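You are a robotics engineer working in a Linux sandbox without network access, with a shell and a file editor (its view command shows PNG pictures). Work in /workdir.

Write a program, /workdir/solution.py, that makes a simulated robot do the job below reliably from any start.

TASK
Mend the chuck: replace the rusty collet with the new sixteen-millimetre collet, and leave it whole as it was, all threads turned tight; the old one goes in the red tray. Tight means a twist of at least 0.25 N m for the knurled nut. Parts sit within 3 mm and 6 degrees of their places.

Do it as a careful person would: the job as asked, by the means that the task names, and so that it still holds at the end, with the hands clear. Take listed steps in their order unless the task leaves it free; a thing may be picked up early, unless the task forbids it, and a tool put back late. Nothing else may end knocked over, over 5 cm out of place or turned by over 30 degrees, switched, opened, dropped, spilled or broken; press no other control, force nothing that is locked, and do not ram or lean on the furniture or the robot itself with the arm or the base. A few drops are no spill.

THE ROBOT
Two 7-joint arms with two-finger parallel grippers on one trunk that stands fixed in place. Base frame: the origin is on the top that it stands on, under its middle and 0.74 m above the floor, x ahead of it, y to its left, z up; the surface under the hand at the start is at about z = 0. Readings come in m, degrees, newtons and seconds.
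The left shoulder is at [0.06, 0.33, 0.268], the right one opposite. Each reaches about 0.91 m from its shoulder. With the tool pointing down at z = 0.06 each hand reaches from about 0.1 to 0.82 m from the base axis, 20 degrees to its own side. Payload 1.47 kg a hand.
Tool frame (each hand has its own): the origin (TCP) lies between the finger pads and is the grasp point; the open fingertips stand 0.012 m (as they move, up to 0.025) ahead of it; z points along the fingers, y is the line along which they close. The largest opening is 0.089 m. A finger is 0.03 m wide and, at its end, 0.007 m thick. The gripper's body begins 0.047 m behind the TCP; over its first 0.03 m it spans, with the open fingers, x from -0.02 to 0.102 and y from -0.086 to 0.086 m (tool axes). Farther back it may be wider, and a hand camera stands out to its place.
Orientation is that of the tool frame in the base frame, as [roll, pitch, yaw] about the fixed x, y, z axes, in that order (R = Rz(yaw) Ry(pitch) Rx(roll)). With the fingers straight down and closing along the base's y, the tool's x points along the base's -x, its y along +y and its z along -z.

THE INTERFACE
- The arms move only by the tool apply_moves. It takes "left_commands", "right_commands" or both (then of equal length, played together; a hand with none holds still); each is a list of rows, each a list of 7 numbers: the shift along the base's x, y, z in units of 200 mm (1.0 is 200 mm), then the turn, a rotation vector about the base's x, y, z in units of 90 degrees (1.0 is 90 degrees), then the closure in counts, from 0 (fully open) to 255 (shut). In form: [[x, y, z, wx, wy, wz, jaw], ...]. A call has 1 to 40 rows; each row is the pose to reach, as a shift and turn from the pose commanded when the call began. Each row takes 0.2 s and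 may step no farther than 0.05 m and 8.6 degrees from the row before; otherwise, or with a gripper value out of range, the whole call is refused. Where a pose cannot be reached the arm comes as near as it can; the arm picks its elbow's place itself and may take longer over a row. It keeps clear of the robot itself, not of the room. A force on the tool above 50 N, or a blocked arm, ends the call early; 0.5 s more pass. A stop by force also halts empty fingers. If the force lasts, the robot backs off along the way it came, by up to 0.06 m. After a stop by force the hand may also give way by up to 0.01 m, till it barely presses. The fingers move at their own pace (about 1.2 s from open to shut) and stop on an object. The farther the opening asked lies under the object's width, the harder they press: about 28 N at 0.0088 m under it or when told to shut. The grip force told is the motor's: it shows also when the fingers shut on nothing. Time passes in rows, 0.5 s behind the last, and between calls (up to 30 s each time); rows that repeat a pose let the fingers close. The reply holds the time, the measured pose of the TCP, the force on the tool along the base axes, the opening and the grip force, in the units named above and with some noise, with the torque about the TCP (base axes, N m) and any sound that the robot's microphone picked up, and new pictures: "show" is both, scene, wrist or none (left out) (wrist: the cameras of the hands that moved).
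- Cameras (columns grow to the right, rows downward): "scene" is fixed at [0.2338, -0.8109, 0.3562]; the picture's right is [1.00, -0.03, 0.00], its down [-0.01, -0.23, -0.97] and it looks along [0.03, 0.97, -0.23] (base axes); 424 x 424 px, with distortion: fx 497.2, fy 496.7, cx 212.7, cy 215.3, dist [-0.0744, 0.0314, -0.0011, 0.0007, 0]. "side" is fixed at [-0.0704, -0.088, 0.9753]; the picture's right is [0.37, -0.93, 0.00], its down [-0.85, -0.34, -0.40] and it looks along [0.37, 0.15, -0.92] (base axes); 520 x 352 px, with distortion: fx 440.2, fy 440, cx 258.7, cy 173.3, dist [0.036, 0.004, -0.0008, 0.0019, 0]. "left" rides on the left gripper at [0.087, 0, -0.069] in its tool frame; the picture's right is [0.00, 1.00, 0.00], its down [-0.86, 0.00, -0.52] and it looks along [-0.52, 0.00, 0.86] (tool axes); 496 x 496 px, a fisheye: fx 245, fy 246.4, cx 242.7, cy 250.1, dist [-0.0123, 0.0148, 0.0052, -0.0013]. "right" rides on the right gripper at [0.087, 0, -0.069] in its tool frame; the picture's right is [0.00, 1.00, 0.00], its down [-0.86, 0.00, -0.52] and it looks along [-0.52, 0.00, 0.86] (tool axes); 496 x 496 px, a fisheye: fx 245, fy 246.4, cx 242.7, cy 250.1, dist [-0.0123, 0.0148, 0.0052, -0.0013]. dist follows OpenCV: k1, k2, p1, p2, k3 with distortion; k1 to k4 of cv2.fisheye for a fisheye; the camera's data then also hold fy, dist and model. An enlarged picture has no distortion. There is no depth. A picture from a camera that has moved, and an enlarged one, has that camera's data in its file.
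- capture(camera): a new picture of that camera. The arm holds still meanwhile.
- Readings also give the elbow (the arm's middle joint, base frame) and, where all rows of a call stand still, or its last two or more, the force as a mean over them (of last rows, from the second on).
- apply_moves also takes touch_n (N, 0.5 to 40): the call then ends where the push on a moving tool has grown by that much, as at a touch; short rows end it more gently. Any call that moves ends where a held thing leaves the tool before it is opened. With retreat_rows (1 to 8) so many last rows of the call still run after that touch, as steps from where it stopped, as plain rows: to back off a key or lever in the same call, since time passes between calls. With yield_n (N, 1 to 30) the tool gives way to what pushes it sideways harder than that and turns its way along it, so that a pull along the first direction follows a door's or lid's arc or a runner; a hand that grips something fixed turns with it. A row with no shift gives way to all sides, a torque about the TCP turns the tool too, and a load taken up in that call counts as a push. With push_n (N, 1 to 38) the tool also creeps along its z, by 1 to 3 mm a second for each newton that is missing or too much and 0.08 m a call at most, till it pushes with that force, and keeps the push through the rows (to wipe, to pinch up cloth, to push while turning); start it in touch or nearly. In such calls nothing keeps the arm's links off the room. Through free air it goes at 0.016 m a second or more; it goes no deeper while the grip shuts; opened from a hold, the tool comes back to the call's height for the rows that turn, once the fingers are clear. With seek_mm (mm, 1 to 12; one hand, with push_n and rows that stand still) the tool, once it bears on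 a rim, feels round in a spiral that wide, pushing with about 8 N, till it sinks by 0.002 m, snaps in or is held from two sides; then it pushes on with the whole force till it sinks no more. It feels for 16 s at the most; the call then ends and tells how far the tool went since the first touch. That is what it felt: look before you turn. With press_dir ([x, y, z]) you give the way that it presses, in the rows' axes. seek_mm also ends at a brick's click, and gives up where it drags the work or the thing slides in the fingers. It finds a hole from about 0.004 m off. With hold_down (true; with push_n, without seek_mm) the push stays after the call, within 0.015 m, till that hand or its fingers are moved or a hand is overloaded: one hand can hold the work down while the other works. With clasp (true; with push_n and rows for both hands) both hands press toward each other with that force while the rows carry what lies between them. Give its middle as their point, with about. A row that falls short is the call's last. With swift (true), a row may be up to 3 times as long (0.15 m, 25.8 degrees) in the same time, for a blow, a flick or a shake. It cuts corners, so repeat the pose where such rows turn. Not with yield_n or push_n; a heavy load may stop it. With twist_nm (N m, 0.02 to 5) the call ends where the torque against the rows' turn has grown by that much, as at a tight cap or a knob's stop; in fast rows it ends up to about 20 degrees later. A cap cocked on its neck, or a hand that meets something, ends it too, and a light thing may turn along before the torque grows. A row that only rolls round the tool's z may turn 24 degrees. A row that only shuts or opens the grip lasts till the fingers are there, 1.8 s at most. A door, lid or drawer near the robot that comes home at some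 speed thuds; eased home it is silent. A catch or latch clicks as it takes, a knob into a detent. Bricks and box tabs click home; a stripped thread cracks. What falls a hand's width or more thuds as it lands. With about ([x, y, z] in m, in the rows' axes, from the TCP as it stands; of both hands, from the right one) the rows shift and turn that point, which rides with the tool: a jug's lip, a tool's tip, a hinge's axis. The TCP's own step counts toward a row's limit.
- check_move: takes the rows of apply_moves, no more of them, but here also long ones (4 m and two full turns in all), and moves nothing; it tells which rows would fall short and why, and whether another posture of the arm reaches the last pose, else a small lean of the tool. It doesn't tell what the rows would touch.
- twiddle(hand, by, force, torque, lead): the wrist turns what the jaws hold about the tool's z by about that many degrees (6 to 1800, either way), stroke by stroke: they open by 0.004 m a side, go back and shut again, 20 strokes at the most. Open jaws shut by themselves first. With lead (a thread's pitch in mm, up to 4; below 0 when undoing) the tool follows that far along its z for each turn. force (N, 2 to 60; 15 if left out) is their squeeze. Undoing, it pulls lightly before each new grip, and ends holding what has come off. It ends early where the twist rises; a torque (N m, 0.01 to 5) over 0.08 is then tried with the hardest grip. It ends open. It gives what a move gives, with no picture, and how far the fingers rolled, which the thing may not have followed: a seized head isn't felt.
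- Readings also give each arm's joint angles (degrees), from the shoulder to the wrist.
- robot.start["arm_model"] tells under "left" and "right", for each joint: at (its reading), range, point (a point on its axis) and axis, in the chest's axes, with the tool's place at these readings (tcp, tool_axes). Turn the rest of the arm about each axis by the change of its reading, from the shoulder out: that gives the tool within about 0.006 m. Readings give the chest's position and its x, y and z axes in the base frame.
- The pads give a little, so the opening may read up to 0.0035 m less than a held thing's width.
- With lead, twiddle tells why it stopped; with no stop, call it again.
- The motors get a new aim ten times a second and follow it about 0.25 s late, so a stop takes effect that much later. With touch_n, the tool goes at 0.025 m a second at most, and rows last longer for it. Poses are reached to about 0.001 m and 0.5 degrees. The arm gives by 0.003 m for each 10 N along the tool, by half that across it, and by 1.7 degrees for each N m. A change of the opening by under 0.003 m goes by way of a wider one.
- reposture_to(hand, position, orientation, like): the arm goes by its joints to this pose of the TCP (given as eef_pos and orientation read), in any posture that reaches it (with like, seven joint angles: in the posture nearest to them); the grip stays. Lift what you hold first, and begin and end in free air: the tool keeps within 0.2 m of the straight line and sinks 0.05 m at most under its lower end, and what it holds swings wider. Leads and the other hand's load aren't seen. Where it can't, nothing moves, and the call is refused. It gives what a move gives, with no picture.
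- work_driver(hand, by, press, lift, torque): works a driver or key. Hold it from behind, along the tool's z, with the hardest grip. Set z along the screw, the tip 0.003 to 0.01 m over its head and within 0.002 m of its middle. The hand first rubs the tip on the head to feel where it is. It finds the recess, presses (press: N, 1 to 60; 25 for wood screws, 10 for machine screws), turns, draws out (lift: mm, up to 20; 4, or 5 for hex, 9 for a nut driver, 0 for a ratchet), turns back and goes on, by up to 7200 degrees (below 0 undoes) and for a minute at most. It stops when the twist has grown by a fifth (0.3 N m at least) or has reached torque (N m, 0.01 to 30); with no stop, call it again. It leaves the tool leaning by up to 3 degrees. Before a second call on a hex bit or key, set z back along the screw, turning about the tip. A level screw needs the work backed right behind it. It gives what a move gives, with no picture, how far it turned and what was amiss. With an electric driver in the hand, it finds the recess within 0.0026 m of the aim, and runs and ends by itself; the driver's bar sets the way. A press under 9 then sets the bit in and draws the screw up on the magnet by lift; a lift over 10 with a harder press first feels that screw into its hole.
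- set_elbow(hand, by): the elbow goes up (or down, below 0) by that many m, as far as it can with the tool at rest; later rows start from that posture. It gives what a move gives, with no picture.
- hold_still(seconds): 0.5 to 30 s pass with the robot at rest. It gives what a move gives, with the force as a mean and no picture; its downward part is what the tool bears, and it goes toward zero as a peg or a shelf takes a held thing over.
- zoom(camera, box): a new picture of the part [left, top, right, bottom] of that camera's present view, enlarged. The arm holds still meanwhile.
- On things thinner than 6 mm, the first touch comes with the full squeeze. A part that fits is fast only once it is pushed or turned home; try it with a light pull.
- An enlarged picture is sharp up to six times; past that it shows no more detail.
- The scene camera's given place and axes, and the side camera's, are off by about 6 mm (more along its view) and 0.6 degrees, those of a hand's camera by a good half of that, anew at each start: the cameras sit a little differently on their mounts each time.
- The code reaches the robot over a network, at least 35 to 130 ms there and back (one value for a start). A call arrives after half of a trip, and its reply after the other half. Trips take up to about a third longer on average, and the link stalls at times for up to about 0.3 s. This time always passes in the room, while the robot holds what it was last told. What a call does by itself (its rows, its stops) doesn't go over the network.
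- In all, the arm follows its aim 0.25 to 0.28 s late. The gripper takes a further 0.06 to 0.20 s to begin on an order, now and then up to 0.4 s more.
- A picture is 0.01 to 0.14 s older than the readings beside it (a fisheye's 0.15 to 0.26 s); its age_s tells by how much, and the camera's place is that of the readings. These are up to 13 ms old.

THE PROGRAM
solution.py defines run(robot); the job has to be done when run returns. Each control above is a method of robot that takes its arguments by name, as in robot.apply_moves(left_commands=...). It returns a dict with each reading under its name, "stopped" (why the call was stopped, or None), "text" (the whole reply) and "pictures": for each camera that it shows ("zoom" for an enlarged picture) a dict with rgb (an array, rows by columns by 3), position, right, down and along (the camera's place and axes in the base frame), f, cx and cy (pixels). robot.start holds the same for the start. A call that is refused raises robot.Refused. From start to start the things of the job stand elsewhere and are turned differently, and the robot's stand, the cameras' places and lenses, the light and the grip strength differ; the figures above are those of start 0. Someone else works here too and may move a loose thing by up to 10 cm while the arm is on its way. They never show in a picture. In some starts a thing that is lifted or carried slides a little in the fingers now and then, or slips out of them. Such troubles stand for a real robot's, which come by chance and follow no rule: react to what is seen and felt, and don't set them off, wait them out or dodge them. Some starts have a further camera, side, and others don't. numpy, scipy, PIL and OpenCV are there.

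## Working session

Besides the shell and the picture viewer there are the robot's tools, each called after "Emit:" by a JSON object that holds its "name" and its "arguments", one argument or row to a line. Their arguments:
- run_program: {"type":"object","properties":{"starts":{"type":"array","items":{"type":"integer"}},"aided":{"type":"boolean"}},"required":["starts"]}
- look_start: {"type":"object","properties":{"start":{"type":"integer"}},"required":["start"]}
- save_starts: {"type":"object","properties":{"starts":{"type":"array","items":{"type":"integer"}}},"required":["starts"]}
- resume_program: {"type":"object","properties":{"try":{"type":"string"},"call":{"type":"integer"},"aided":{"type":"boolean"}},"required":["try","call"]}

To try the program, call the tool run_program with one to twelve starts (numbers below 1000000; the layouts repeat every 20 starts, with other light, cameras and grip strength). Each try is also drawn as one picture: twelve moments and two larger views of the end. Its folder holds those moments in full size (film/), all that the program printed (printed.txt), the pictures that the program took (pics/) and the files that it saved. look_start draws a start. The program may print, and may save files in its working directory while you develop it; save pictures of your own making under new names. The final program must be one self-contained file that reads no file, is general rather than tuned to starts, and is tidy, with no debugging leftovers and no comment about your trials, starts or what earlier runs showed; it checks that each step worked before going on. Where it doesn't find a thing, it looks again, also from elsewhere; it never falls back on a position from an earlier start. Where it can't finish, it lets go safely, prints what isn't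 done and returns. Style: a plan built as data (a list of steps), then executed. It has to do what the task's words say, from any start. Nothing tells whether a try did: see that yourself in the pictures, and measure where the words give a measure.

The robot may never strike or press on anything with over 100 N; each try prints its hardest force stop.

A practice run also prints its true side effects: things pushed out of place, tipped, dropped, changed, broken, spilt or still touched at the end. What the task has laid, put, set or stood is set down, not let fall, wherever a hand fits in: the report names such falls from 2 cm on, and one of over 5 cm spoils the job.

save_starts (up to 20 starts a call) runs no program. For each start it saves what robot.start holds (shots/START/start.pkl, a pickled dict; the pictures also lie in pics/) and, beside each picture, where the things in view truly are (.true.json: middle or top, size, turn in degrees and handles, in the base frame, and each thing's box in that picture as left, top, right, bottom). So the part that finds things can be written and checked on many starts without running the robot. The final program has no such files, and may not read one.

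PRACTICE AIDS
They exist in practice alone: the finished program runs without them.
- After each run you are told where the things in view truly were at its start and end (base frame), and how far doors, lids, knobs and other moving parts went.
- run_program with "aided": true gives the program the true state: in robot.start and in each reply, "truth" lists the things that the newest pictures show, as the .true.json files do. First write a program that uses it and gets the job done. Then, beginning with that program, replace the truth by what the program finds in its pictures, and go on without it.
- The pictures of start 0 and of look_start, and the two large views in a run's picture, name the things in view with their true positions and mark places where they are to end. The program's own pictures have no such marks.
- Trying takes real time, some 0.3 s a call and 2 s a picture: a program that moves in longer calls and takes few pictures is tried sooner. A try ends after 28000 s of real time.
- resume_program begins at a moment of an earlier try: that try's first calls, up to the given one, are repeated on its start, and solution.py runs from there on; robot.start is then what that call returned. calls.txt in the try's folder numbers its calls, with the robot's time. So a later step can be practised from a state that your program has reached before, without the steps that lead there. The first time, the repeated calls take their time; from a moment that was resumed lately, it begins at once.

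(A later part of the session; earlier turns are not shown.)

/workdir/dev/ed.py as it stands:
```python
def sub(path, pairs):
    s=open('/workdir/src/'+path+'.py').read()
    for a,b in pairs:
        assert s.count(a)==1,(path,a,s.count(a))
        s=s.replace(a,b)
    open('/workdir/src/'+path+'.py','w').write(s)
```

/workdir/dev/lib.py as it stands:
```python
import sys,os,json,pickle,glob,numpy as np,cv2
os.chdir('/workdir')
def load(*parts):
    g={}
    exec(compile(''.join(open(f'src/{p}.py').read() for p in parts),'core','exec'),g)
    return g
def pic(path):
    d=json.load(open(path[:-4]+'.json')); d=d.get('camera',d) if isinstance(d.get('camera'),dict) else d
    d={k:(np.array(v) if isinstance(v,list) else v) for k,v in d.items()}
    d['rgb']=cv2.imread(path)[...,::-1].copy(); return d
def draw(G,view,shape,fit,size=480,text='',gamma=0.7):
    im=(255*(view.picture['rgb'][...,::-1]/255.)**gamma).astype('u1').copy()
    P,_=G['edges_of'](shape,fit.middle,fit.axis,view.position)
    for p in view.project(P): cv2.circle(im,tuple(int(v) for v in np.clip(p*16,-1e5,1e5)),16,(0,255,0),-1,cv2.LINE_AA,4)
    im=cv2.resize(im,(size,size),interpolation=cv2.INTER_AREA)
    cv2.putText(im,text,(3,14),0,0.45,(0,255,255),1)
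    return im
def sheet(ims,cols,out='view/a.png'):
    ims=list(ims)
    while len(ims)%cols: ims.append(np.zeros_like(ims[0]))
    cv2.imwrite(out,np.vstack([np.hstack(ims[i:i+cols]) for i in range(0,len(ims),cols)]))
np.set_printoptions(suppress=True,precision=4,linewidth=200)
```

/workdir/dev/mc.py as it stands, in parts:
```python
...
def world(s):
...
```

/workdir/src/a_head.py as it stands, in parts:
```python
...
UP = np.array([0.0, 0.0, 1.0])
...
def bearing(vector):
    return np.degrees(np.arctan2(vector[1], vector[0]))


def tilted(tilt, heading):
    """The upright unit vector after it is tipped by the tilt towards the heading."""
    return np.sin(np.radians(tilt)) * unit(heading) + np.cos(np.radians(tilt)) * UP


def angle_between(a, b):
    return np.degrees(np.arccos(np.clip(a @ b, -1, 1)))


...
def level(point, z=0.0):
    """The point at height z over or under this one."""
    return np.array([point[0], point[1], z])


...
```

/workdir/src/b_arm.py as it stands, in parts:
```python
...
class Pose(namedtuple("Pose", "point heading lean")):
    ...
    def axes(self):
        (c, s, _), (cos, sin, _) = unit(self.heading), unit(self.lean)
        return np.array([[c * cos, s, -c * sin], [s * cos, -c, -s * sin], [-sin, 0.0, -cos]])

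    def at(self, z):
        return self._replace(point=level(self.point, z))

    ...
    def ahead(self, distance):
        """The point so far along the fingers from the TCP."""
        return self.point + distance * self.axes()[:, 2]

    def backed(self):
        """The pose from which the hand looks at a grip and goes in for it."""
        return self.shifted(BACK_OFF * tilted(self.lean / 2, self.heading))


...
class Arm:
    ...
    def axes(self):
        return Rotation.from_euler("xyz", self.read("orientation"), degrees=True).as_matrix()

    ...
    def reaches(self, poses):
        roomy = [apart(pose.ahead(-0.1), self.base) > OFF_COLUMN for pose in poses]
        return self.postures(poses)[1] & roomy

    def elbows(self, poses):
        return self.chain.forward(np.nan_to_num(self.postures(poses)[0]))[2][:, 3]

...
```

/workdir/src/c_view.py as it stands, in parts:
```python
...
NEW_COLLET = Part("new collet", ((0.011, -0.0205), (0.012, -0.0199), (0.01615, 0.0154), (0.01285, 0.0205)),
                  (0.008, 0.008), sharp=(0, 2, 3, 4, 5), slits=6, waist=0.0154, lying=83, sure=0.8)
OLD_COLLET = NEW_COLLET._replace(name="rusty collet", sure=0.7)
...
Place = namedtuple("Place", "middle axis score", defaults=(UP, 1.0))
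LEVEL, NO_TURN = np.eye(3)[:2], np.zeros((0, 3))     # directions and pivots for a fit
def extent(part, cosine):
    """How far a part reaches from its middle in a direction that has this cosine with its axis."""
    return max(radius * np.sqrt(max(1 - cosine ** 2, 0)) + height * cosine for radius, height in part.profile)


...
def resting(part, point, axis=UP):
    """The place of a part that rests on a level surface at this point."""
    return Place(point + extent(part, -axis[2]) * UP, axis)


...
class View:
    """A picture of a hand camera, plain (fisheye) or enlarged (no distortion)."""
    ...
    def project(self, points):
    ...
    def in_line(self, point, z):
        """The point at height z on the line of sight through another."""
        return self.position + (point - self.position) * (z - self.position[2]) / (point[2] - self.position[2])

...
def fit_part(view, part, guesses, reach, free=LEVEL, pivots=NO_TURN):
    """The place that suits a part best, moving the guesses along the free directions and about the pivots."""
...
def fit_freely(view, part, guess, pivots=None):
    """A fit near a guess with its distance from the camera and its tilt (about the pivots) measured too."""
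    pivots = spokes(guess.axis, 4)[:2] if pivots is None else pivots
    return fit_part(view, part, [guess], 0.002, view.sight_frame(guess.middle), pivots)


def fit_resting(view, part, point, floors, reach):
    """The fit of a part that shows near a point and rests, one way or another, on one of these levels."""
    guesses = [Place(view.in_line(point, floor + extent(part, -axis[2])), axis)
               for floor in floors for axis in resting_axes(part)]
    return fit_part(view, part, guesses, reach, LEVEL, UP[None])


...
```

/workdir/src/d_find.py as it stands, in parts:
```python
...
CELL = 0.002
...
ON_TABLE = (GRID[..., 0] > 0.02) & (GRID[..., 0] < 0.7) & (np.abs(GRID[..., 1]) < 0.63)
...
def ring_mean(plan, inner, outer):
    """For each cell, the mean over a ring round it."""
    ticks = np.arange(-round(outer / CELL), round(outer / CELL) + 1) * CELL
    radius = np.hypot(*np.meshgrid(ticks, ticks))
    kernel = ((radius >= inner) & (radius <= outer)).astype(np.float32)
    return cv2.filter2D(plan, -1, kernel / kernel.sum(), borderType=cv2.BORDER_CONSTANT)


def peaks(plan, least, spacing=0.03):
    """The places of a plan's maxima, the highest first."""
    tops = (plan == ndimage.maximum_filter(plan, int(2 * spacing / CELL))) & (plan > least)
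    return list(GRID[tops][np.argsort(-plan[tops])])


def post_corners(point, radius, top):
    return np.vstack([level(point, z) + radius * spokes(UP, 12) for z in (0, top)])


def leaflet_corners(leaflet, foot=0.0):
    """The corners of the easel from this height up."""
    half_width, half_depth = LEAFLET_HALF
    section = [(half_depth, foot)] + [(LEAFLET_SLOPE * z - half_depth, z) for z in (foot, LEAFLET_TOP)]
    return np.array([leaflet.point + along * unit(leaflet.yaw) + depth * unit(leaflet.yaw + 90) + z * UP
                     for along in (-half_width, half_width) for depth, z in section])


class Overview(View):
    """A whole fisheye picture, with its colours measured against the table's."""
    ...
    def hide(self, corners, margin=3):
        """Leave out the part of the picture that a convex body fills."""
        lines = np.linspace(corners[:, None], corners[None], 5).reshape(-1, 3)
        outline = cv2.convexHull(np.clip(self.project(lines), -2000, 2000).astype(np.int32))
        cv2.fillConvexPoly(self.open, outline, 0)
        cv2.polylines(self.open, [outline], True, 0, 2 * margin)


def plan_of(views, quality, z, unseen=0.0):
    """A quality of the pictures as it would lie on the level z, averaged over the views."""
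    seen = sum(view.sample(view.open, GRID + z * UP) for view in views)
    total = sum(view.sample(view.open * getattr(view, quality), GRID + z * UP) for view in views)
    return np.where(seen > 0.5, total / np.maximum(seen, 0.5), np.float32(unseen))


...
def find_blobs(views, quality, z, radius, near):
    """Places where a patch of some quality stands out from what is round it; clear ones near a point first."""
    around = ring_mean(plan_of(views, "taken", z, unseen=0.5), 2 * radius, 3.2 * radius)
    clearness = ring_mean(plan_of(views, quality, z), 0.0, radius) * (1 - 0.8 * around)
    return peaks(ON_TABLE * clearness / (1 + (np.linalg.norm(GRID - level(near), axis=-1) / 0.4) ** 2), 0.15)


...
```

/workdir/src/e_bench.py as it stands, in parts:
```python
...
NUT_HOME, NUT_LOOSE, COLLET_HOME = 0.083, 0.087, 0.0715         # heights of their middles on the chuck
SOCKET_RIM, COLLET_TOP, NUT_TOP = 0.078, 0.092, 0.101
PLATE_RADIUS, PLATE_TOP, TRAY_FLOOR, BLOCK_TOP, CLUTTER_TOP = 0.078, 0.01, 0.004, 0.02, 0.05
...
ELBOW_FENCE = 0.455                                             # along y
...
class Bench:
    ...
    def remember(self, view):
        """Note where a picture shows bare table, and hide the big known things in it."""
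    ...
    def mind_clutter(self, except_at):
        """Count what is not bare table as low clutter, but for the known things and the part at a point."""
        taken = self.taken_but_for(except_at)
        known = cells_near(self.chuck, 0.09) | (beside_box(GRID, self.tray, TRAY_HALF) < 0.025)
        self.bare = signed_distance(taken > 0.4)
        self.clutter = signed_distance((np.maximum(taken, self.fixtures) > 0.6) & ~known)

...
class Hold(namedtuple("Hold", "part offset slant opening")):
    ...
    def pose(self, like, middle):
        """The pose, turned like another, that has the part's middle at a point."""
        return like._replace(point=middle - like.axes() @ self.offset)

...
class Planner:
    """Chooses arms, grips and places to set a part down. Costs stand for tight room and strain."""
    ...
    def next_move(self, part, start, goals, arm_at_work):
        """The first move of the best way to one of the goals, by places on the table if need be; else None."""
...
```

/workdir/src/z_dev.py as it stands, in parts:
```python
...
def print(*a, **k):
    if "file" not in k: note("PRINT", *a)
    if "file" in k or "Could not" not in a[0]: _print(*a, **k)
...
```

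View /tmp/m168.png

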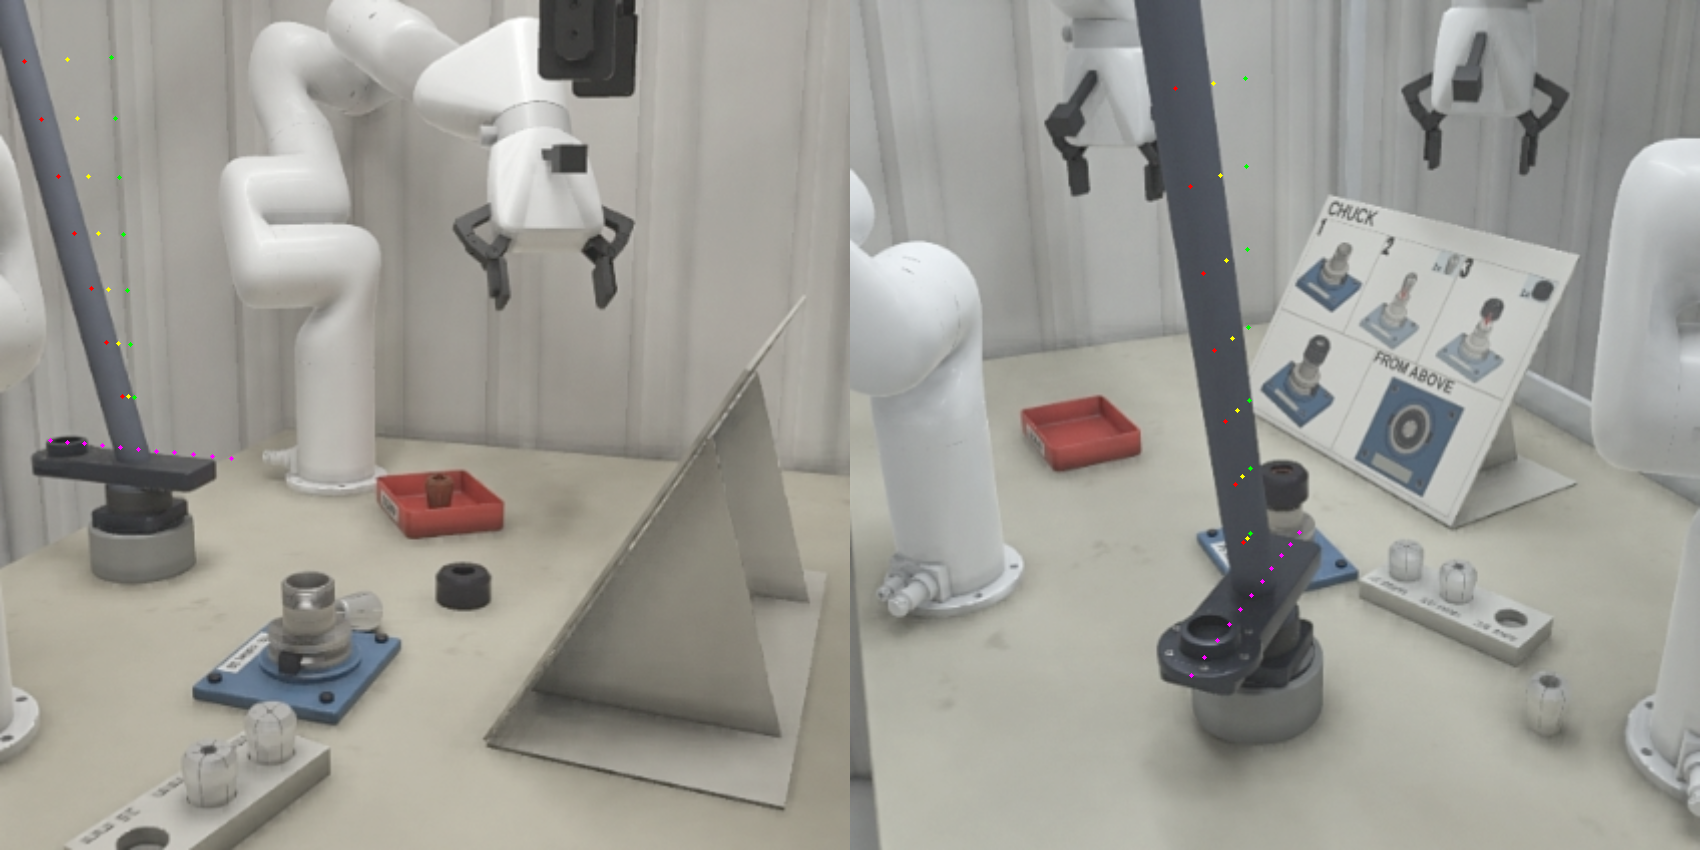

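```bash
cd /workdir && cp -r src old/src_066 && python3 - <<'E'
import sys; sys.path.insert(0,'dev')
from ed import sub
sub('d_find',[
("np.mgrid[-0.1:0.76:CELL, -0.7:0.7:CELL, 0:1])       #","np.mgrid[-0.16:0.76:CELL, -0.7:0.7:CELL, 0:1])      #"),
('''    around = ring_mean(plan_of(views, "taken", z, unseen=0.5), 2 * radius, 3.2 * radius)
    clearness = ring_mean(plan_of(views, quality, z), 0.0, radius) * (1 - 0.8 * around)
    return peaks(ON_TABLE * clearness /''','''    bare = ring_mean(1 - plan_of(views, "taken", z, unseen=0.5), 2 * radius, 3.2 * radius)
    clearness = ring_mean(plan_of(views, quality, z), 0.0, radius) * (0.2 + 0.8 * bare)
    on_table = ON_TABLE | (bare > 0.75)          # it may go on behind the robot
    return peaks(on_table * clearness /'''),
])
sub('e_bench',[
("MAST_POSTS = (((0.0, 0.0), 0.045, 0.1), ((0.05, 0.0), 0.035, 0.11), ((-0.01, 0.0), 0.03, 1.0))",
 "MAST_POSTS = (((0.0, 0.0), 0.045, 0.1), ((0.05, 0.0), 0.035, 0.11),\n              *(((x, 0.0), 0.03, 1.0) for x in (-0.01, -0.045, -0.08)))"),
])
E
cat > dev/t73.py <<'E'
import sys; sys.path.insert(0,'/workdir/dev')
from mc import *
D='runs/066_start168/pics/'
arms,b,T=world(8)
first={s:Overview(pic(D+f)) for s,f in (('right','006_right.png'),('left','007_left.png'))}
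def ov(f):
    v=Overview(pic(D+f+'.png'),0,first[f.split('_')[1]].white)
    # fingers
    tool=v.axes.T@np.array([[0,1,0],[-0.856,0,-0.517],[-0.517,0,0.856]]); tcp=v.position-tool@[0.087,0,-0.069]
    for side in (-1,1):
        finger=[(x,side*(0.0445+y),z) for x in (-0.016,0.016) for y,z in ((0,0.025),(0.012,0.025),(0,-0.04),(0.03,-0.04))]
        v.hide(tcp+np.array(finger)@tool.T)
    return v
for f in ('148_right','163_left','176_right','187_left','196_right','205_left','213_right','224_left'):
    v=ov(f); v.hide(leaflet_corners(b.leaflet,0.05)); b.remember(v); v.hide(post_corners(b.chuck,0.03,NUT_TOP))
    v.taken*=1-cv2.dilate(np.maximum(v.blue,v.red),np.ones((7,7)))
    print(f,np.round(find_blobs([v],'taken',0.018,0.016,np.array([0.1,-0.15,0]))[:5],2)[:,:2].tolist())
    if f=='187_left': keep=b.taken.copy()
b.taken=keep; P=Planner(b)
for p in ([-0.057,-0.094,0],[-0.02,-0.13,0],[-0.1,-0.15,0],[-0.02,0.12,0]):
  for h in range(0,360,45):
    place=resting(NEW_COLLET,np.array(p,float),tilted(83,h)); b.mind_clutter(place.middle)
    m=P.next_move(NEW_COLLET,place,[Place(level(b.chuck,COLLET_HOME))],arms[0])
    print(p,h,m and (round(m.cost,3),m.arm.side,round(m.grip.pose.heading),m.grip.pose.lean,m.goal.middle.round(2),m.arm.elbows([m.grip.pose.backed().at(0.16)]).round(2),m.grip.pose.ahead(-0.3).round(2)))
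E
python3 dev/t73.py
```

```text
148_right [[0.13, -0.17], [0.18, -0.05], [0.15, -0.11], [0.2, -0.13], [0.04, -0.06]]
163_left [[0.13, -0.18], [0.22, -0.05], [-0.07, -0.12], [0.15, -0.12], [0.31, 0.12]]
176_right [[0.13, -0.17], [0.18, -0.05], [-0.02, -0.13], [0.15, -0.1], [0.32, 0.09]]
187_left [[-0.05, -0.1], [0.13, -0.18], [0.18, -0.05], [0.31, 0.12], [0.19, -0.13]]
196_right [[-0.04, -0.1], [0.14, -0.18], [0.19, -0.05], [0.31, 0.12], [0.2, -0.13]]
205_left [[0.14, -0.19], [0.22, -0.05], [0.21, -0.13], [0.3, 0.11], [0.17, 0.1]]
213_right [[0.13, -0.18], [0.18, -0.19], [0.22, -0.07], [0.18, -0.04], [0.2, -0.13]]
224_left [[0.13, -0.19], [0.22, -0.04], [0.15, -0.11], [0.21, -0.12], [0.31, 0.11]]
[-0.057, -0.094, 0] 0 (np.float64(0.195), 'right', 248, 7, array([ 0.34, -0.26,  0.01]), array([[ 0.15, -0.47,  0.52]]), array([-0.07, -0.13,  0.33]))
[-0.057, -0.094, 0] 45 (np.float64(0.185), 'right', 248, 7, array([ 0.34, -0.26,  0.01]), array([[ 0.13, -0.46,  0.52]]), array([-0.07, -0.12,  0.33]))
[-0.057, -0.094, 0] 90 (np.float64(0.185), 'right', 248, 7, array([ 0.34, -0.26,  0.01]), array([[ 0.13, -0.46,  0.52]]), array([-0.07, -0.12,  0.33]))
[-0.057, -0.094, 0] 135 (np.float64(0.193), 'right', 225, 7, array([ 0.28, -0.18,  0.01]), array([[ 0.14, -0.46,  0.52]]), array([-0.08, -0.12,  0.33]))
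[-0.057, -0.094, 0] 180 (np.float64(0.198), 'right', 248, 7, array([ 0.28, -0.18,  0.01]), array([[ 0.15, -0.47,  0.52]]), array([-0.07, -0.13,  0.33]))
[-0.057, -0.094, 0] 225 (np.float64(0.177), 'right', -135, 0, array([ 0.34, -0.26,  0.01]), array([[ 0.13, -0.46,  0.53]]), array([-0.07, -0.1 ,  0.33]))
[-0.057, -0.094, 0] 270 (np.float64(0.185), 'right', 248, 0, array([ 0.34, -0.26,  0.01]), array([[ 0.13, -0.46,  0.52]]), array([-0.06, -0.11,  0.33]))
[-0.057, -0.094, 0] 315 (np.float64(0.191), 'right', 225, 7, array([ 0.34, -0.26,  0.01]), array([[ 0.14, -0.46,  0.52]]), array([-0.08, -0.12,  0.33]))
[-0.02, -0.13, 0] 0 (np.float64(0.072), 'left', 0, 21, array([0.21, 0.06, 0.07]), array([[0.06, 0.26, 0.56]]), array([ 0.12, -0.13,  0.31]))
[-0.02, -0.13, 0] 45 (np.float64(0.157), 'right', 135, 7, array([ 0.28, -0.18,  0.01]), array([[ 0.13, -0.48,  0.52]]), array([-0.05, -0.1 ,  0.33]))
[-0.02, -0.13, 0] 90 (np.float64(0.165), 'left', 360, 21, array([0.46, 0.28, 0.01]), array([[0.06, 0.26, 0.56]]), array([ 0.1 , -0.13,  0.31]))
[-0.02, -0.13, 0] 135 (np.float64(0.208), 'left', 180, -21, array([0.46, 0.28, 0.01]), array([[0.06, 0.26, 0.56]]), array([ 0.1 , -0.13,  0.31]))
[-0.02, -0.13, 0] 180 (np.float64(0.162), 'left', 180, -21, array([0.46, 0.28, 0.01]), array([[0.06, 0.26, 0.56]]), array([ 0.1 , -0.13,  0.31]))
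[-0.02, -0.13, 0] 225 (np.float64(0.155), 'right', 135, 7, array([ 0.34, -0.26,  0.01]), array([[ 0.13, -0.48,  0.52]]), array([-0.05, -0.1 ,  0.33]))
[-0.02, -0.13, 0] 270 (np.float64(0.164), 'left', 180, -21, array([0.46, 0.28, 0.01]), array([[0.06, 0.26, 0.56]]), array([ 0.1 , -0.13,  0.31]))
[-0.02, -0.13, 0] 315 (np.float64(0.184), 'left', 180, -14, array([0.46, 0.28, 0.01]), array([[0.06, 0.26, 0.56]]), array([ 0.08, -0.13,  0.32]))
[-0.1, -0.15, 0] 0 (np.float64(0.088), 'left', 0, 35, array([0.21, 0.06, 0.07]), array([[0.06, 0.23, 0.55]]), array([ 0.11, -0.15,  0.28]))
[-0.1, -0.15, 0] 45 (np.float64(0.173), 'right', 382, 28, array([ 0.28, -0.34,  0.01]), array([[ 0.09, -0.49,  0.52]]), array([ 0.05, -0.09,  0.29]))
[-0.1, -0.15, 0] 90 (np.float64(0.176), 'left', 360, 35, array([0.46, 0.28, 0.01]), array([[0.05, 0.23, 0.55]]), array([ 0.08, -0.15,  0.28]))
[-0.1, -0.15, 0] 135 (np.float64(0.185), 'right', 382, 28, array([ 0.34, -0.26,  0.01]), array([[ 0.09, -0.49,  0.51]]), array([ 0.05, -0.09,  0.29]))
[-0.1, -0.15, 0] 180 (np.float64(0.188), 'right', 360, 0, array([ 0.34, -0.26,  0.01]), array([[ 0.17, -0.44,  0.52]]), array([-0.12, -0.15,  0.33]))
[-0.1, -0.15, 0] 225 (np.float64(0.191), 'right', 45, 7, array([ 0.34, -0.26,  0.01]), array([[ 0.16, -0.46,  0.52]]), array([-0.08, -0.13,  0.33]))
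[-0.1, -0.15, 0] 270 (np.float64(0.175), 'left', 180, -49, array([0.46, 0.28, 0.01]), array([[0.04, 0.21, 0.54]]), array([ 0.14, -0.15,  0.23]))
[-0.1, -0.15, 0] 315 (np.float64(0.187), 'right', 22, 28, array([ 0.28, -0.18,  0.01]), array([[ 0.09, -0.49,  0.51]]), array([ 0.05, -0.09,  0.29]))
[-0.02, 0.12, 0] 0 (np.float64(0.16), 'right', 22, 14, array([ 0.28, -0.34,  0.01]), array([[ 0.06, -0.24,  0.55]]), array([0.07, 0.16, 0.32]))
[-0.02, 0.12, 0] 45 (np.float64(0.16), 'right', 382, 14, array([ 0.28, -0.34,  0.01]), array([[ 0.06, -0.24,  0.55]]), array([0.07, 0.16, 0.32]))
[-0.02, 0.12, 0] 90 (np.float64(0.168), 'right', 382, 21, array([ 0.34, -0.26,  0.01]), array([[ 0.06, -0.23,  0.55]]), array([0.08, 0.16, 0.31]))
[-0.02, 0.12, 0] 135 (np.float64(0.168), 'right', 382, 21, array([ 0.34, -0.26,  0.01]), array([[ 0.06, -0.23,  0.55]]), array([0.08, 0.16, 0.31]))
[-0.02, 0.12, 0] 180 (np.float64(0.168), 'right', 382, 21, array([ 0.28, -0.34,  0.01]), array([[ 0.06, -0.24,  0.55]]), array([0.08, 0.16, 0.31]))
[-0.02, 0.12, 0] 225 (np.float64(0.168), 'right', 22, 21, array([ 0.28, -0.34,  0.01]), array([[ 0.06, -0.24,  0.55]]), array([0.08, 0.16, 0.31]))
[-0.02, 0.12, 0] 270 (np.float64(0.169), 'right', 202, -21, array([ 0.34, -0.26,  0.01]), array([[ 0.05, -0.23,  0.55]]), array([0.08, 0.16, 0.31]))
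[-0.02, 0.12, 0] 315 (np.float64(0.169), 'right', 202, -21, array([ 0.34, -0.26,  0.01]), array([[ 0.05, -0.23,  0.55]]), array([0.08, 0.16, 0.31]))
```

```bash
cd /workdir && cat > dev/t74.py <<'E'
import sys,time; sys.path.insert(0,'/workdir/dev')
from mc import *
D='runs/066_start167/pics/'
true=np.array([0.256,-0.076,0.019])
def propped(view,part,point,floor,reach,resting_fit,tilts):
    axes=[tilted(t,h) for t in tilts for h in range(0,360,30)]
    guesses=[Place(view.in_line(point,floor+extent(part,-a[2])),a) for a in axes]
    starts=fit_part(view,part,guesses,reach),fit_freely(view,part,resting_fit)
    return [fit_freely(view,part,s) for s in starts]
def d(f): return f'{f.middle.round(3)} t{angle_between(f.axis,UP):.0f} h{bearing(f.axis):.0f} s{f.score:.2f}'
n=0
for f in sorted(glob.glob(D+'*zoom.png')):
    k=int(os.path.basename(f)[:3])
    if not 146<k<400: continue
    v=View(pic(f)); p=v.project(true); S=len(v.tone)
    if np.abs(p-S/2).max()>S*0.3: continue
    pc=v.picture; ray=v.axes.T@np.array([(S/2-pc['cx'])/pc['f'],(S/2-pc['cy'])/pc['f'],1]); point=v.in_line(v.position+ray,0.018)
    near=np.linalg.norm(v.position-point)<0.25
    r=fit_resting(v,NEW_COLLET,point,{0.01,0.0,near*0.02},0.024)
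    print(k,point.round(3),'rest',d(r),'| old',*map(d,propped(v,NEW_COLLET,point,0.01,0.024,r,(30,55,125,150))),'| new',d(propped(v,NEW_COLLET,point,0.01,0.024,r,(30,55,105,125,150))[0]),flush=True)
E
python3 dev/t74.py
```

```text
147 [ 0.267 -0.06   0.018] rest [ 0.262 -0.079  0.014] t83 h-125 s0.59 | old [ 0.278 -0.079  0.056] t157 h-159 s0.62 [ 0.264 -0.08   0.023] t79 h-124 s0.63 | new [ 0.264 -0.076  0.021] t95 h-115 s0.63
149 [ 0.267 -0.075  0.018] rest [ 0.263 -0.077  0.024] t83 h-111 s0.63 | old [ 0.278 -0.079  0.057] t157 h-163 s0.62 [ 0.269 -0.078  0.042] t85 h-112 s0.67 | new [ 0.263 -0.076  0.02 ] t94 h-114 s0.63
161 [ 0.283 -0.082  0.018] rest [ 0.288 -0.09   0.024] t83 h-177 s0.52 | old [ 0.271 -0.036  0.037] t137 h-125 s0.69 [ 0.297 -0.075  0.046] t74 h177 s0.69 | new [ 0.271 -0.036  0.037] t137 h-125 s0.69
162 [ 0.268 -0.115  0.018] rest [ 0.288 -0.091  0.024] t83 h-178 s0.54 | old [ 0.301 -0.115  0.035] t146 h-131 s0.70 [ 0.296 -0.077  0.044] t74 h177 s0.69 | new [ 0.301 -0.115  0.035] t146 h-131 s0.70
173 [ 0.278 -0.061  0.018] rest [ 0.257 -0.07   0.014] t83 h54 s0.73 | old [ 0.265 -0.088  0.039] t128 h91 s0.67 [ 0.252 -0.064  0.003] t83 h54 s0.75 | new [ 0.265 -0.088  0.039] t128 h91 s0.67
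183 [ 0.27  -0.087  0.018] rest [ 0.255 -0.068  0.014] t83 h-114 s0.56 | old [ 0.258 -0.069  0.031] t147 h70 s0.66 [ 0.254 -0.07   0.01 ] t78 h-113 s0.62 | new [ 0.258 -0.071  0.021] t102 h68 s0.96
191 [ 0.269 -0.061  0.018] rest [ 0.252 -0.076  0.014] t83 h-116 s0.52 | old [ 0.252 -0.089  0.017] t142 h63 s0.64 [ 0.252 -0.077  0.01 ] t80 h-111 s0.57 | new [ 0.252 -0.089  0.017] t142 h63 s0.64
208 [ 0.267 -0.06   0.018] rest [ 0.265 -0.08   0.024] t83 h-124 s0.59 | old [ 0.278 -0.079  0.056] t155 h-149 s0.60 [ 0.264 -0.08   0.023] t81 h-124 s0.66 | new [ 0.264 -0.076  0.021] t93 h-114 s0.62
210 [ 0.265 -0.075  0.018] rest [ 0.263 -0.078  0.024] t83 h-112 s0.63 | old [ 0.278 -0.079  0.056] t156 h-155 s0.62 [ 0.268 -0.078  0.039] t85 h-112 s0.67 | new [ 0.263 -0.076  0.018] t94 h-114 s0.64
224 [ 0.281 -0.081  0.018] rest [ 0.288 -0.09   0.024] t83 h-177 s0.51 | old [ 0.271 -0.038  0.036] t140 h-125 s0.73 [ 0.296 -0.077  0.044] t74 h177 s0.68 | new [ 0.271 -0.038  0.036] t140 h-125 s0.73
225 [ 0.267 -0.116  0.018] rest [ 0.288 -0.091  0.024] t83 h-176 s0.54 | old [ 0.303 -0.109  0.041] t147 h-129 s0.69 [ 0.296 -0.077  0.044] t74 h177 s0.69 | new [ 0.303 -0.109  0.041] t147 h-129 s0.69
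237 [ 0.275 -0.059  0.018] rest [ 0.257 -0.069  0.014] t83 h54 s0.74 | old [ 0.265 -0.089  0.04 ] t128 h91 s0.67 [ 0.251 -0.063 -0.   ] t83 h53 s0.76 | new [ 0.265 -0.089  0.04 ] t128 h91 s0.67
247 [ 0.271 -0.075  0.018] rest [ 0.259 -0.068  0.024] t83 h67 s0.67 | old [ 0.268 -0.045  0.042] t161 h-117 s0.57 [ 0.259 -0.07   0.025] t95 h68 s1.02 | new [ 0.268 -0.045  0.042] t161 h-117 s0.57
257 [ 0.271 -0.06   0.018] rest [ 0.252 -0.076  0.014] t83 h-116 s0.52 | old [ 0.255 -0.075  0.032] t156 h62 s0.58 [ 0.253 -0.078  0.011] t80 h-113 s0.62 | new [ 0.255 -0.075  0.032] t156 h62 s0.58
267 [ 0.215 -0.172  0.018] rest [ 0.216 -0.19   0.014] t83 h165 s0.41 | old [ 0.228 -0.161  0.036] t129 h-118 s0.47 [ 0.214 -0.193  0.011] t84 h166 s0.43 | new [ 0.246 -0.139  0.028] t97 h-24 s0.56
268 [ 0.28  -0.072  0.018] rest [ 0.288 -0.086  0.024] t83 h180 s0.58 | old [ 0.264 -0.038  0.031] t131 h-116 s0.63 [ 0.292 -0.076  0.034] t74 h175 s0.63 | new [ 0.264 -0.038  0.031] t131 h-116 s0.63
276 [ 0.274 -0.059  0.018] rest [ 0.254 -0.072  0.014] t83 h54 s0.66 | old [ 0.264 -0.085  0.031] t131 h98 s0.71 [ 0.25  -0.069  0.007] t102 h67 s0.94 | new [ 0.264 -0.085  0.031] t131 h98 s0.71
285 [ 0.272 -0.101  0.018] rest [ 0.288 -0.09   0.024] t83 h-177 s0.54 | old [ 0.305 -0.104  0.048] t147 h-131 s0.68 [ 0.296 -0.077  0.044] t74 h177 s0.70 | new [ 0.305 -0.104  0.048] t147 h-131 s0.68
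286 [ 0.28  -0.082  0.018] rest [ 0.288 -0.091  0.024] t83 h-177 s0.52 | old [ 0.291 -0.113  0.016] t146 h-153 s0.61 [ 0.296 -0.073  0.045] t74 h177 s0.68 | new [ 0.291 -0.113  0.016] t146 h-153 s0.61
287 [ 0.265 -0.115  0.018] rest [ 0.288 -0.091  0.024] t83 h-178 s0.53 | old [ 0.296 -0.093  0.042] t57 h-90 s0.65 [ 0.296 -0.077  0.044] t74 h177 s0.70 | new [ 0.269 -0.132  0.022] t126 h-99 s0.59
297 [ 0.261 -0.065  0.018] rest [ 0.259 -0.077  0.014] t83 h-111 s0.63 | old [ 0.277 -0.079  0.057] t160 h-173 s0.62 [ 0.26  -0.077  0.015] t85 h-111 s0.68 | new [ 0.263 -0.076  0.022] t94 h-115 s0.62
298 [ 0.256 -0.079  0.018] rest [ 0.263 -0.078  0.024] t83 h-112 s0.64 | old [ 0.265 -0.076  0.027] t118 h-122 s0.58 [ 0.259 -0.077  0.015] t85 h-111 s0.67 | new [ 0.263 -0.076  0.02 ] t94 h-114 s0.64
309 [ 0.26  -0.097  0.018] rest [ 0.281 -0.112  0.014] t83 h-91 s0.57 | old [ 0.259 -0.07   0.033] t149 h70 s0.65 [ 0.282 -0.111  0.02 ] t81 h-90 s0.61 | new [ 0.282 -0.111  0.036] t105 h61 s0.54
311 [ 0.261 -0.075  0.018] rest [ 0.263 -0.072  0.014] t83 h71 s0.86 | old [ 0.26  -0.077  0.031] t141 h60 s0.85 [ 0.263 -0.071  0.011] t84 h72 s0.94 | new [ 0.26  -0.077  0.031] t141 h60 s0.85
315 [ 0.263 -0.068  0.018] rest [ 0.26  -0.067  0.041] t180 h0 s0.57 | old [ 0.254 -0.072  0.028] t48 h-120 s0.67 [ 0.259 -0.07   0.037] t173 h-113 s0.67 | new [ 0.254 -0.072  0.028] t48 h-120 s0.67
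316 [ 0.263 -0.067  0.018] rest [ 0.257 -0.068  0.024] t83 h-116 s0.56 | old [ 0.256 -0.069  0.033] t47 h-117 s0.68 [ 0.255 -0.073  0.019] t67 h-114 s0.71 | new [ 0.256 -0.069  0.033] t47 h-117 s0.68
321 [ 0.275 -0.096  0.018] rest [ 0.288 -0.09   0.024] t83 h-178 s0.53 | old [ 0.299 -0.118  0.031] t146 h-129 s0.71 [ 0.296 -0.077  0.043] t74 h177 s0.68 | new [ 0.299 -0.118  0.031] t146 h-129 s0.71
322 [ 0.282 -0.078  0.018] rest [ 0.288 -0.09   0.024] t83 h-176 s0.51 | old [ 0.269 -0.039  0.031] t140 h-125 s0.69 [ 0.295 -0.078  0.043] t74 h177 s0.68 | new [ 0.269 -0.039  0.031] t140 h-125 s0.69
323 [ 0.269 -0.115  0.018] rest [ 0.288 -0.091  0.024] t83 h-178 s0.55 | old [ 0.3   -0.117  0.032] t146 h-131 s0.70 [ 0.297 -0.075  0.046] t74 h177 s0.70 | new [ 0.3   -0.117  0.032] t146 h-131 s0.70
333 [ 0.265 -0.059  0.018] rest [ 0.263 -0.077  0.024] t83 h-112 s0.61 | old [ 0.278 -0.079  0.056] t157 h-156 s0.61 [ 0.269 -0.078  0.043] t85 h-112 s0.65 | new [ 0.266 -0.076  0.028] t93 h-115 s0.61
335 [ 0.257 -0.079  0.018] rest [ 0.263 -0.077  0.024] t83 h-111 s0.64 | old [ 0.278 -0.079  0.054] t156 h-155 s0.62 [ 0.268 -0.078  0.038] t85 h-112 s0.66 | new [ 0.264 -0.076  0.021] t96 h-115 s0.63
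347 [ 0.262 -0.092  0.018] rest [ 0.256 -0.078  0.031] t180 h0 s0.57 | old [ 0.283 -0.103  0.056] t151 h-57 s0.53 [ 0.256 -0.076  0.035] t177 h-123 s0.62 | new [ 0.281 -0.112  0.032] t104 h59 s0.54
348 [ 0.271 -0.075  0.018] rest [ 0.259 -0.068  0.024] t83 h67 s0.66 | old [ 0.267 -0.046  0.046] t168 h-123 s0.62 [ 0.258 -0.07   0.019] t95 h68 s0.96 | new [ 0.258 -0.071  0.021] t103 h68 s0.95
355 [ 0.268 -0.059  0.018] rest [ 0.257 -0.069  0.014] t83 h54 s0.74 | old [ 0.263 -0.087  0.036] t129 h92 s0.66 [ 0.251 -0.063 -0.   ] t83 h54 s0.76 | new [ 0.263 -0.087  0.036] t129 h92 s0.66
364 [ 0.273 -0.093  0.018] rest [ 0.287 -0.086  0.024] t83 h180 s0.58 | old [ 0.296 -0.126  0.019] t121 h-102 s0.60 [ 0.293 -0.076  0.035] t76 h175 s0.63 | new [ 0.252 -0.07   0.019] t104 h68 s0.81
365 [ 0.282 -0.072  0.018] rest [ 0.288 -0.087  0.024] t83 h179 s0.55 | old [ 0.263 -0.045  0.02 ] t133 h-120 s0.73 [ 0.294 -0.073  0.035] t76 h174 s0.62 | new [ 0.263 -0.045  0.02 ] t133 h-120 s0.73
366 [ 0.2   -0.175  0.018] rest [ 0.216 -0.19   0.014] t83 h164 s0.40 | old [ 0.227 -0.158  0.045] t128 h-119 s0.46 [ 0.21  -0.201  0.005] t84 h166 s0.41 | new [ 0.227 -0.158  0.045] t128 h-119 s0.46
372 [ 0.267 -0.066  0.018] rest [ 0.256 -0.073  0.024] t83 h70 s0.58 | old [ 0.252 -0.088  0.021] t142 h65 s0.65 [ 0.253 -0.076  0.018] t100 h70 s1.06 | new [ 0.252 -0.088  0.021] t142 h65 s0.65
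380 [ 0.266 -0.096  0.018] rest [ 0.283 -0.095  0.014] t83 h179 s0.58 | old [ 0.293 -0.063  0.046] t124 h-59 s0.57 [ 0.288 -0.081  0.024] t77 h173 s0.64 | new [ 0.293 -0.063  0.046] t124 h-59 s0.57
381 [ 0.273 -0.066  0.018] rest [ 0.253 -0.066  0.014] t83 h68 s0.57 | old [ 0.265 -0.038  0.027] t128 h-116 s0.72 [ 0.258 -0.056  0.027] t87 h67 s0.62 | new [ 0.265 -0.038  0.027] t128 h-116 s0.72
383 [ 0.191 -0.193  0.018] rest [ 0.206 -0.193  0.014] t83 h163 s0.35 | old [ 0.22  -0.162  0.026] t54 h-176 s0.47 [ 0.194 -0.217 -0.006] t79 h161 s0.40 | new [ 0.22  -0.162  0.026] t54 h-176 s0.47
389 [ 0.265 -0.059  0.018] rest [ 0.259 -0.079  0.024] t83 h53 s0.68 | old [ 0.265 -0.087  0.035] t133 h102 s0.71 [ 0.25  -0.069  0.007] t101 h66 s0.96 | new [ 0.265 -0.087  0.035] t133 h102 s0.71
395 [ 0.258 -0.077  0.018] rest [ 0.259 -0.074  0.024] t83 h-113 s0.52 | old [ 0.259 -0.076  0.031] t149 h90 s0.66 [ 0.254 -0.077  0.016] t77 h-112 s0.62 | new [ 0.273 -0.054  0.036] t116 h-122 s0.61
```

```bash
cd /workdir && cat > dev/t75.py <<'E'
import sys,time; sys.path.insert(0,'/workdir/dev')
from mc import *
D='runs/066_start167/pics/'
true=np.array([0.256,-0.076,0.019])
def d(f): return f'{f.middle.round(3)} t{angle_between(f.axis,UP):.0f} h{bearing(f.axis):.0f} s{f.score:.2f}'
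ok=np.zeros(4); n=0; tt=np.zeros(4)
part=NEW_COLLET
for f in sorted(glob.glob(D+'*zoom.png')):
    k=int(os.path.basename(f)[:3])
    if not 146<k<400 or k in (267,366,383) or k%2!=int(sys.argv[1]): continue
    v=View(pic(f)); p=v.project(true); S=len(v.tone)
    if np.abs(p-S/2).max()>S*0.3: continue
    pc=v.picture; ray=v.axes.T@np.array([(S/2-pc['cx'])/pc['f'],(S/2-pc['cy'])/pc['f'],1]); point=v.in_line(v.position+ray,0.018)
    near=np.linalg.norm(v.position-point)<0.25
    t0=time.time(); r=fit_resting(v,NEW_COLLET,point,{0.01,0.0,near*0.02},0.024); t1=time.time()
    A=fit_freely(v,part,fit_part(v,part,[r._replace(axis=tilted(t,bearing(r.axis)+fl)) for t in (65,103) for fl in (0,180)],0.01,LEVEL,UP[None])); t2=time.time()
    g=[Place(v.in_line(point,extent(part,-a[2])),a) for a in [tilted(103,h) for h in range(0,360,15)]]
    B=fit_freely(v,part,fit_part(v,part,g,0.024,LEVEL,UP[None])); t3=time.time()
    good=[x.score>0.8 and angle_between(x.axis,tilted(102,68))<12 for x in (A,B)]
    ok[:2]+=good; ok[2]+=any(good); n+=1; tt[:3]+=t1-t0,t2-t1,t3-t2
    print(k,'rest',d(r),'| A',d(A),'| B',d(B),flush=True)
print(ok,n,tt/n)
E
(OMP_NUM_THREADS=1 python3 dev/t75.py 0 > /tmp/a0 &  OMP_NUM_THREADS=1 python3 dev/t75.py 1 > /tmp/a1; wait); cat /tmp/a0 /tmp/a1 | sed 's/  */ /g' | sed -E 's/\[[^]]*\] t/t/g'
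```

```text
162 rest t83 h-178 s0.54 | A t106 h-2 s0.57 | B t106 h-80 s0.56
208 rest t83 h-124 s0.59 | A t107 h70 s0.85 | B t104 h69 s0.83
210 rest t83 h-112 s0.63 | A t106 h69 s0.85 | B t107 h70 s0.86
224 rest t83 h-177 s0.51 | A t101 h-11 s0.60 | B t105 h69 s0.81
268 rest t83 h180 s0.58 | A t99 h-10 s0.63 | B t103 h69 s0.84
276 rest t83 h54 s0.66 | A t103 h67 s0.97 | B t103 h67 s0.96
286 rest t83 h-177 s0.52 | A t109 h2 s0.57 | B t104 h68 s0.82
298 rest t83 h-112 s0.64 | A t105 h69 s0.86 | B t104 h68 s0.86
316 rest t83 h-116 s0.56 | A t60 h-114 s0.63 | B t104 h68 s0.84
322 rest t83 h-176 s0.51 | A t100 h-12 s0.65 | B t104 h68 s0.82
348 rest t83 h67 s0.66 | A t102 h68 s0.97 | B t102 h68 s0.97
364 rest t83 h180 s0.58 | A t98 h-12 s0.61 | B t104 h69 s0.82
372 rest t83 h70 s0.58 | A t99 h69 s1.15 | B t99 h69 s1.06
380 rest t83 h179 s0.58 | A t96 h-11 s0.60 | B t104 h69 s0.80
[ 6. 12. 12. 0.] 14 [0.4869 0.1763 0.3011 0. ]
147 rest t83 h-125 s0.59 | A t105 h69 s0.84 | B t105 h69 s0.84
149 rest t83 h-111 s0.63 | A t107 h69 s0.84 | B t107 h70 s0.84
161 rest t83 h-177 s0.52 | A t107 h-1 s0.56 | B t104 h68 s0.81
173 rest t83 h54 s0.73 | A t103 h67 s0.93 | B t103 h67 s0.93
183 rest t83 h-114 s0.56 | A t102 h69 s0.99 | B t101 h69 s1.00
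191 rest t83 h-116 s0.52 | A t100 h69 s1.13 | B t99 h69 s1.13
225 rest t83 h-176 s0.54 | A t110 h3 s0.58 | B t104 h-79 s0.55
237 rest t83 h54 s0.74 | A t103 h67 s0.93 | B t103 h67 s0.93
247 rest t83 h67 s0.67 | A t102 h68 s0.97 | B t96 h69 s1.00
257 rest t83 h-116 s0.52 | A t99 h69 s1.09 | B t99 h69 s1.08
285 rest t83 h-177 s0.54 | A t101 h-10 s0.64 | B t106 h-80 s0.56
287 rest t83 h-178 s0.53 | A t108 h-0 s0.57 | B t101 h-10 s0.63
297 rest t83 h-111 s0.63 | A t104 h69 s0.87 | B t105 h69 s0.88
309 rest t83 h-91 s0.57 | A t101 h-91 s0.46 | B t102 h68 s0.98
311 rest t83 h71 s0.86 | A t100 h70 s1.09 | B t105 h69 s1.16
315 rest t180 h0 s0.57 | A t105 h-168 s0.45 | B t114 h69 s0.87
321 rest t83 h-178 s0.53 | A t107 h0 s0.58 | B t101 h-10 s0.67
323 rest t83 h-178 s0.55 | A t106 h-2 s0.58 | B t106 h-79 s0.56
333 rest t83 h-112 s0.61 | A t107 h70 s0.85 | B t104 h69 s0.85
335 rest t83 h-111 s0.64 | A t107 h69 s0.85 | B t104 h69 s0.86
347 rest t180 h0 s0.57 | A t107 h-3 s0.30 | B t95 h69 s1.00
355 rest t83 h54 s0.74 | A t105 h69 s0.87 | B t100 h66 s0.90
365 rest t83 h179 s0.55 | A t99 h-11 s0.60 | B t105 h69 s0.82
381 rest t83 h68 s0.57 | A t104 h68 s0.82 | B t104 h69 s0.82
389 rest t83 h53 s0.68 | A t103 h68 s0.98 | B t103 h68 s0.98
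395 rest t83 h-113 s0.52 | A t104 h68 s1.06 | B t104 h68 s1.06
[16. 20. 20. 0.] 26 [0.4464 0.1802 0.2832 0. ]
```

```bash
cd /workdir && cat > dev/t76.py <<'E'
import sys; sys.path.insert(0,'/workdir/dev')
from mc import *
for s in range(20):
    try: arms,b,T=world(s)
    except KeyError as e: print(s,'missing',e); continue
    P=Planner(b); b.mind_clutter(b.chuck); out=[]
    home=Place(level(b.chuck,COLLET_HOME))
    axes=[UP,-UP]+[tilted(83,b.tray.yaw+t) for t in range(0,360,90)]
    jobs=[(OLD_COLLET,home,[resting(OLD_COLLET,level(b.tray.point,TRAY_FLOOR),a) for a in axes])]
    if 'sixteen-millimetre collet' in T: jobs.append((NEW_COLLET,Place(np.array(T['sixteen-millimetre collet']['centre'])),[home]))
    for part,start,goals in jobs:
        b.mind_clutter(start.middle); m=P.next_move(part,start,goals,arms[0])
        if not m: out.append('NONE'); continue
        put=P.stances(m.arm,part,[m.goal],m.grip.hold.slant)[0]
        e=m.arm.elbows([q.pose.backed().at(0.16) for q in (m.grip,put)])
        out.append(f'{m.arm.side[0]} c{m.cost:.3f} l{m.grip.pose.lean} {put.pose.lean} {"G" if any(m.goal is g for g in goals) else "via"} e{e[:,1].round(2)}')
    print(s,*out,sep=' | ',flush=True)
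E
python3 dev/t76.py > /tmp/before.txt; python3 - <<'E'
import sys; sys.path.insert(0,'dev')
from ed import sub
sub('c_view',[
('''    """The fit of a part that shows near a point and may lean on something."""
    axes = [tilted(tilt, heading) for tilt in (30, 55, 125, 150) for heading in range(0, 360, 30)]
    guesses = [Place(view.in_line(point, floor + extent(part, -axis[2])), axis) for axis in axes]
    starts = fit_part(view, part, guesses, reach), fit_freely(view, part, resting_fit)
''','''    """The fit of a part that shows near a point and may lean on something or lie over a raised floor's edge."""
    def search(foot, tilts, step, pivots):
        axes = [tilted(tilt, heading) for tilt in tilts for heading in range(0, 360, step)]
        guesses = [Place(view.in_line(point, foot + extent(part, -axis[2])), axis) for axis in axes]
        return fit_part(view, part, guesses, reach, LEVEL, pivots)

    starts = [search(floor, (30, 55, 125, 150), 30, NO_TURN), fit_freely(view, part, resting_fit)]
    starts += [search(0.0, [part.lying + tip], 15, UP[None]) for tip in (-16, 20) if floor and part.slits]
''')])
sub('e_bench',[
("ELBOW_FENCE = 0.455                                             # along y",
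 "ELBOW_EASE, ELBOW_FENCE = 0.4, 0.455                            # along y; an elbow may stray from its planned place"),
('''            elbows = arm.elbows([pose.at(0.16) for pose in backed])
            stances = compress(stances, arm.reaches(poses) & arm.reaches(backed) & (elbows[:, 1] < ELBOW_FENCE))
''','''            elbows = arm.elbows([pose.at(0.16) for pose in backed])[:, 1]
            stances = [stance._replace(cost=stance.cost + 0.4 * max(abs(elbow) - ELBOW_EASE, 0))
                       for stance, elbow in zip(stances, elbows)]
            stances = compress(stances, arm.reaches(poses) & arm.reaches(backed) & (elbows < ELBOW_FENCE))
''')])
E
python3 dev/t76.py > /tmp/after.txt; cat /tmp/before.txt; diff /tmp/before.txt /tmp/after.txt | grep '>'
```

```text
0 | r c0.011 l0 0 G e[-0.37 -0.2 ] | r c0.001 l0 0 G e[-0.33 -0.37]
1 | l c0.006 l0 0 G e[0.2  0.36] | r c0.014 l14 14 G e[-0.44 -0.34]
2 | r c0.007 l0 0 G e[-0.37 -0.19] | r c0.001 l0 0 G e[-0.35 -0.37]
3 | r c0.004 l0 0 G e[-0.37 -0.21] | r c0.001 l0 0 G e[-0.35 -0.37]
4 | r c0.001 l0 0 G e[-0.37 -0.23] | r c0.020 l21 21 G e[-0.26 -0.3 ]
5 | l c0.001 l0 0 G e[0.24 0.35] | r c0.001 l0 0 G e[-0.35 -0.37]
6 | r c0.015 l0 0 G e[-0.37 -0.18] | r c0.007 l7 7 G e[-0.47 -0.35]
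7 | r c0.014 l0 0 G e[-0.43 -0.16] | r c0.001 l0 0 G e[-0.37 -0.43]
8 | l c0.001 l0 0 G e[0.41 0.32] | r c0.027 l28 28 G e[-0.48 -0.19]
9 | l c0.001 l0 0 G e[0.33 0.33] | r c0.014 l14 14 G e[-0.36 -0.29]
10 | l c0.014 l14 14 G e[0.26 0.26] | r c0.003 l0 0 G e[-0.31 -0.32]
11 | r c0.025 l14 14 G e[-0.41 -0.18] | r c0.014 l14 14 G e[-0.21 -0.41]
12 | r c0.001 l0 0 G e[-0.37 -0.24] | r c0.004 l0 0 G e[-0.38 -0.37]
13 | r c0.001 l0 0 G e[-0.39 -0.28] | r c0.014 l14 14 G e[-0.45 -0.34]
14 | l c0.004 l0 0 G e[0.4  0.36] | r c0.002 l0 0 G e[-0.37 -0.23]
15 | l c0.001 l0 0 G e[0.34 0.32] | r c0.001 l0 0 G e[-0.37 -0.29]
16 | r c0.021 l0 0 G e[-0.37 -0.08] | r c0.014 l14 14 G e[-0.36 -0.31]
17 | r c0.010 l0 0 G e[-0.45 -0.16] | r c0.014 l14 14 G e[-0.23 -0.38]
18 | r c0.007 l0 0 G e[-0.37 -0.2 ] | r c0.007 l7 7 G e[-0.37 -0.35]
19 | l c0.001 l0 0 G e[0.35 0.32] | r c0.027 l28 28 G e[-0.48 -0.24]
> 1 | l c0.006 l0 0 G e[0.2  0.36] | r c0.023 l21 21 G e[-0.41 -0.32]
> 6 | r c0.015 l0 0 G e[-0.37 -0.18] | l c0.001 l0 0 G e[0.25 0.24]
> 7 | r c0.019 l7 7 G e[-0.4  -0.14] | r c0.008 l7 7 G e[-0.35 -0.4 ]
> 8 | l c0.003 l0 0 G e[0.41 0.32] | r c0.048 l35 35 G e[-0.44 -0.16]
> 11 | r c0.030 l14 14 G e[-0.41 -0.18] | r c0.018 l14 14 G e[-0.21 -0.41]
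> 13 | r c0.001 l0 0 G e[-0.39 -0.28] | l c0.010 l0 0 G e[0.22 0.2 ]
> 17 | l c0.007 l7 7 G e[0.24 0.39] | r c0.014 l14 14 G e[-0.23 -0.38]
> 19 | l c0.001 l0 0 G e[0.35 0.32] | r c0.049 l35 35 G e[-0.44 -0.21]
```

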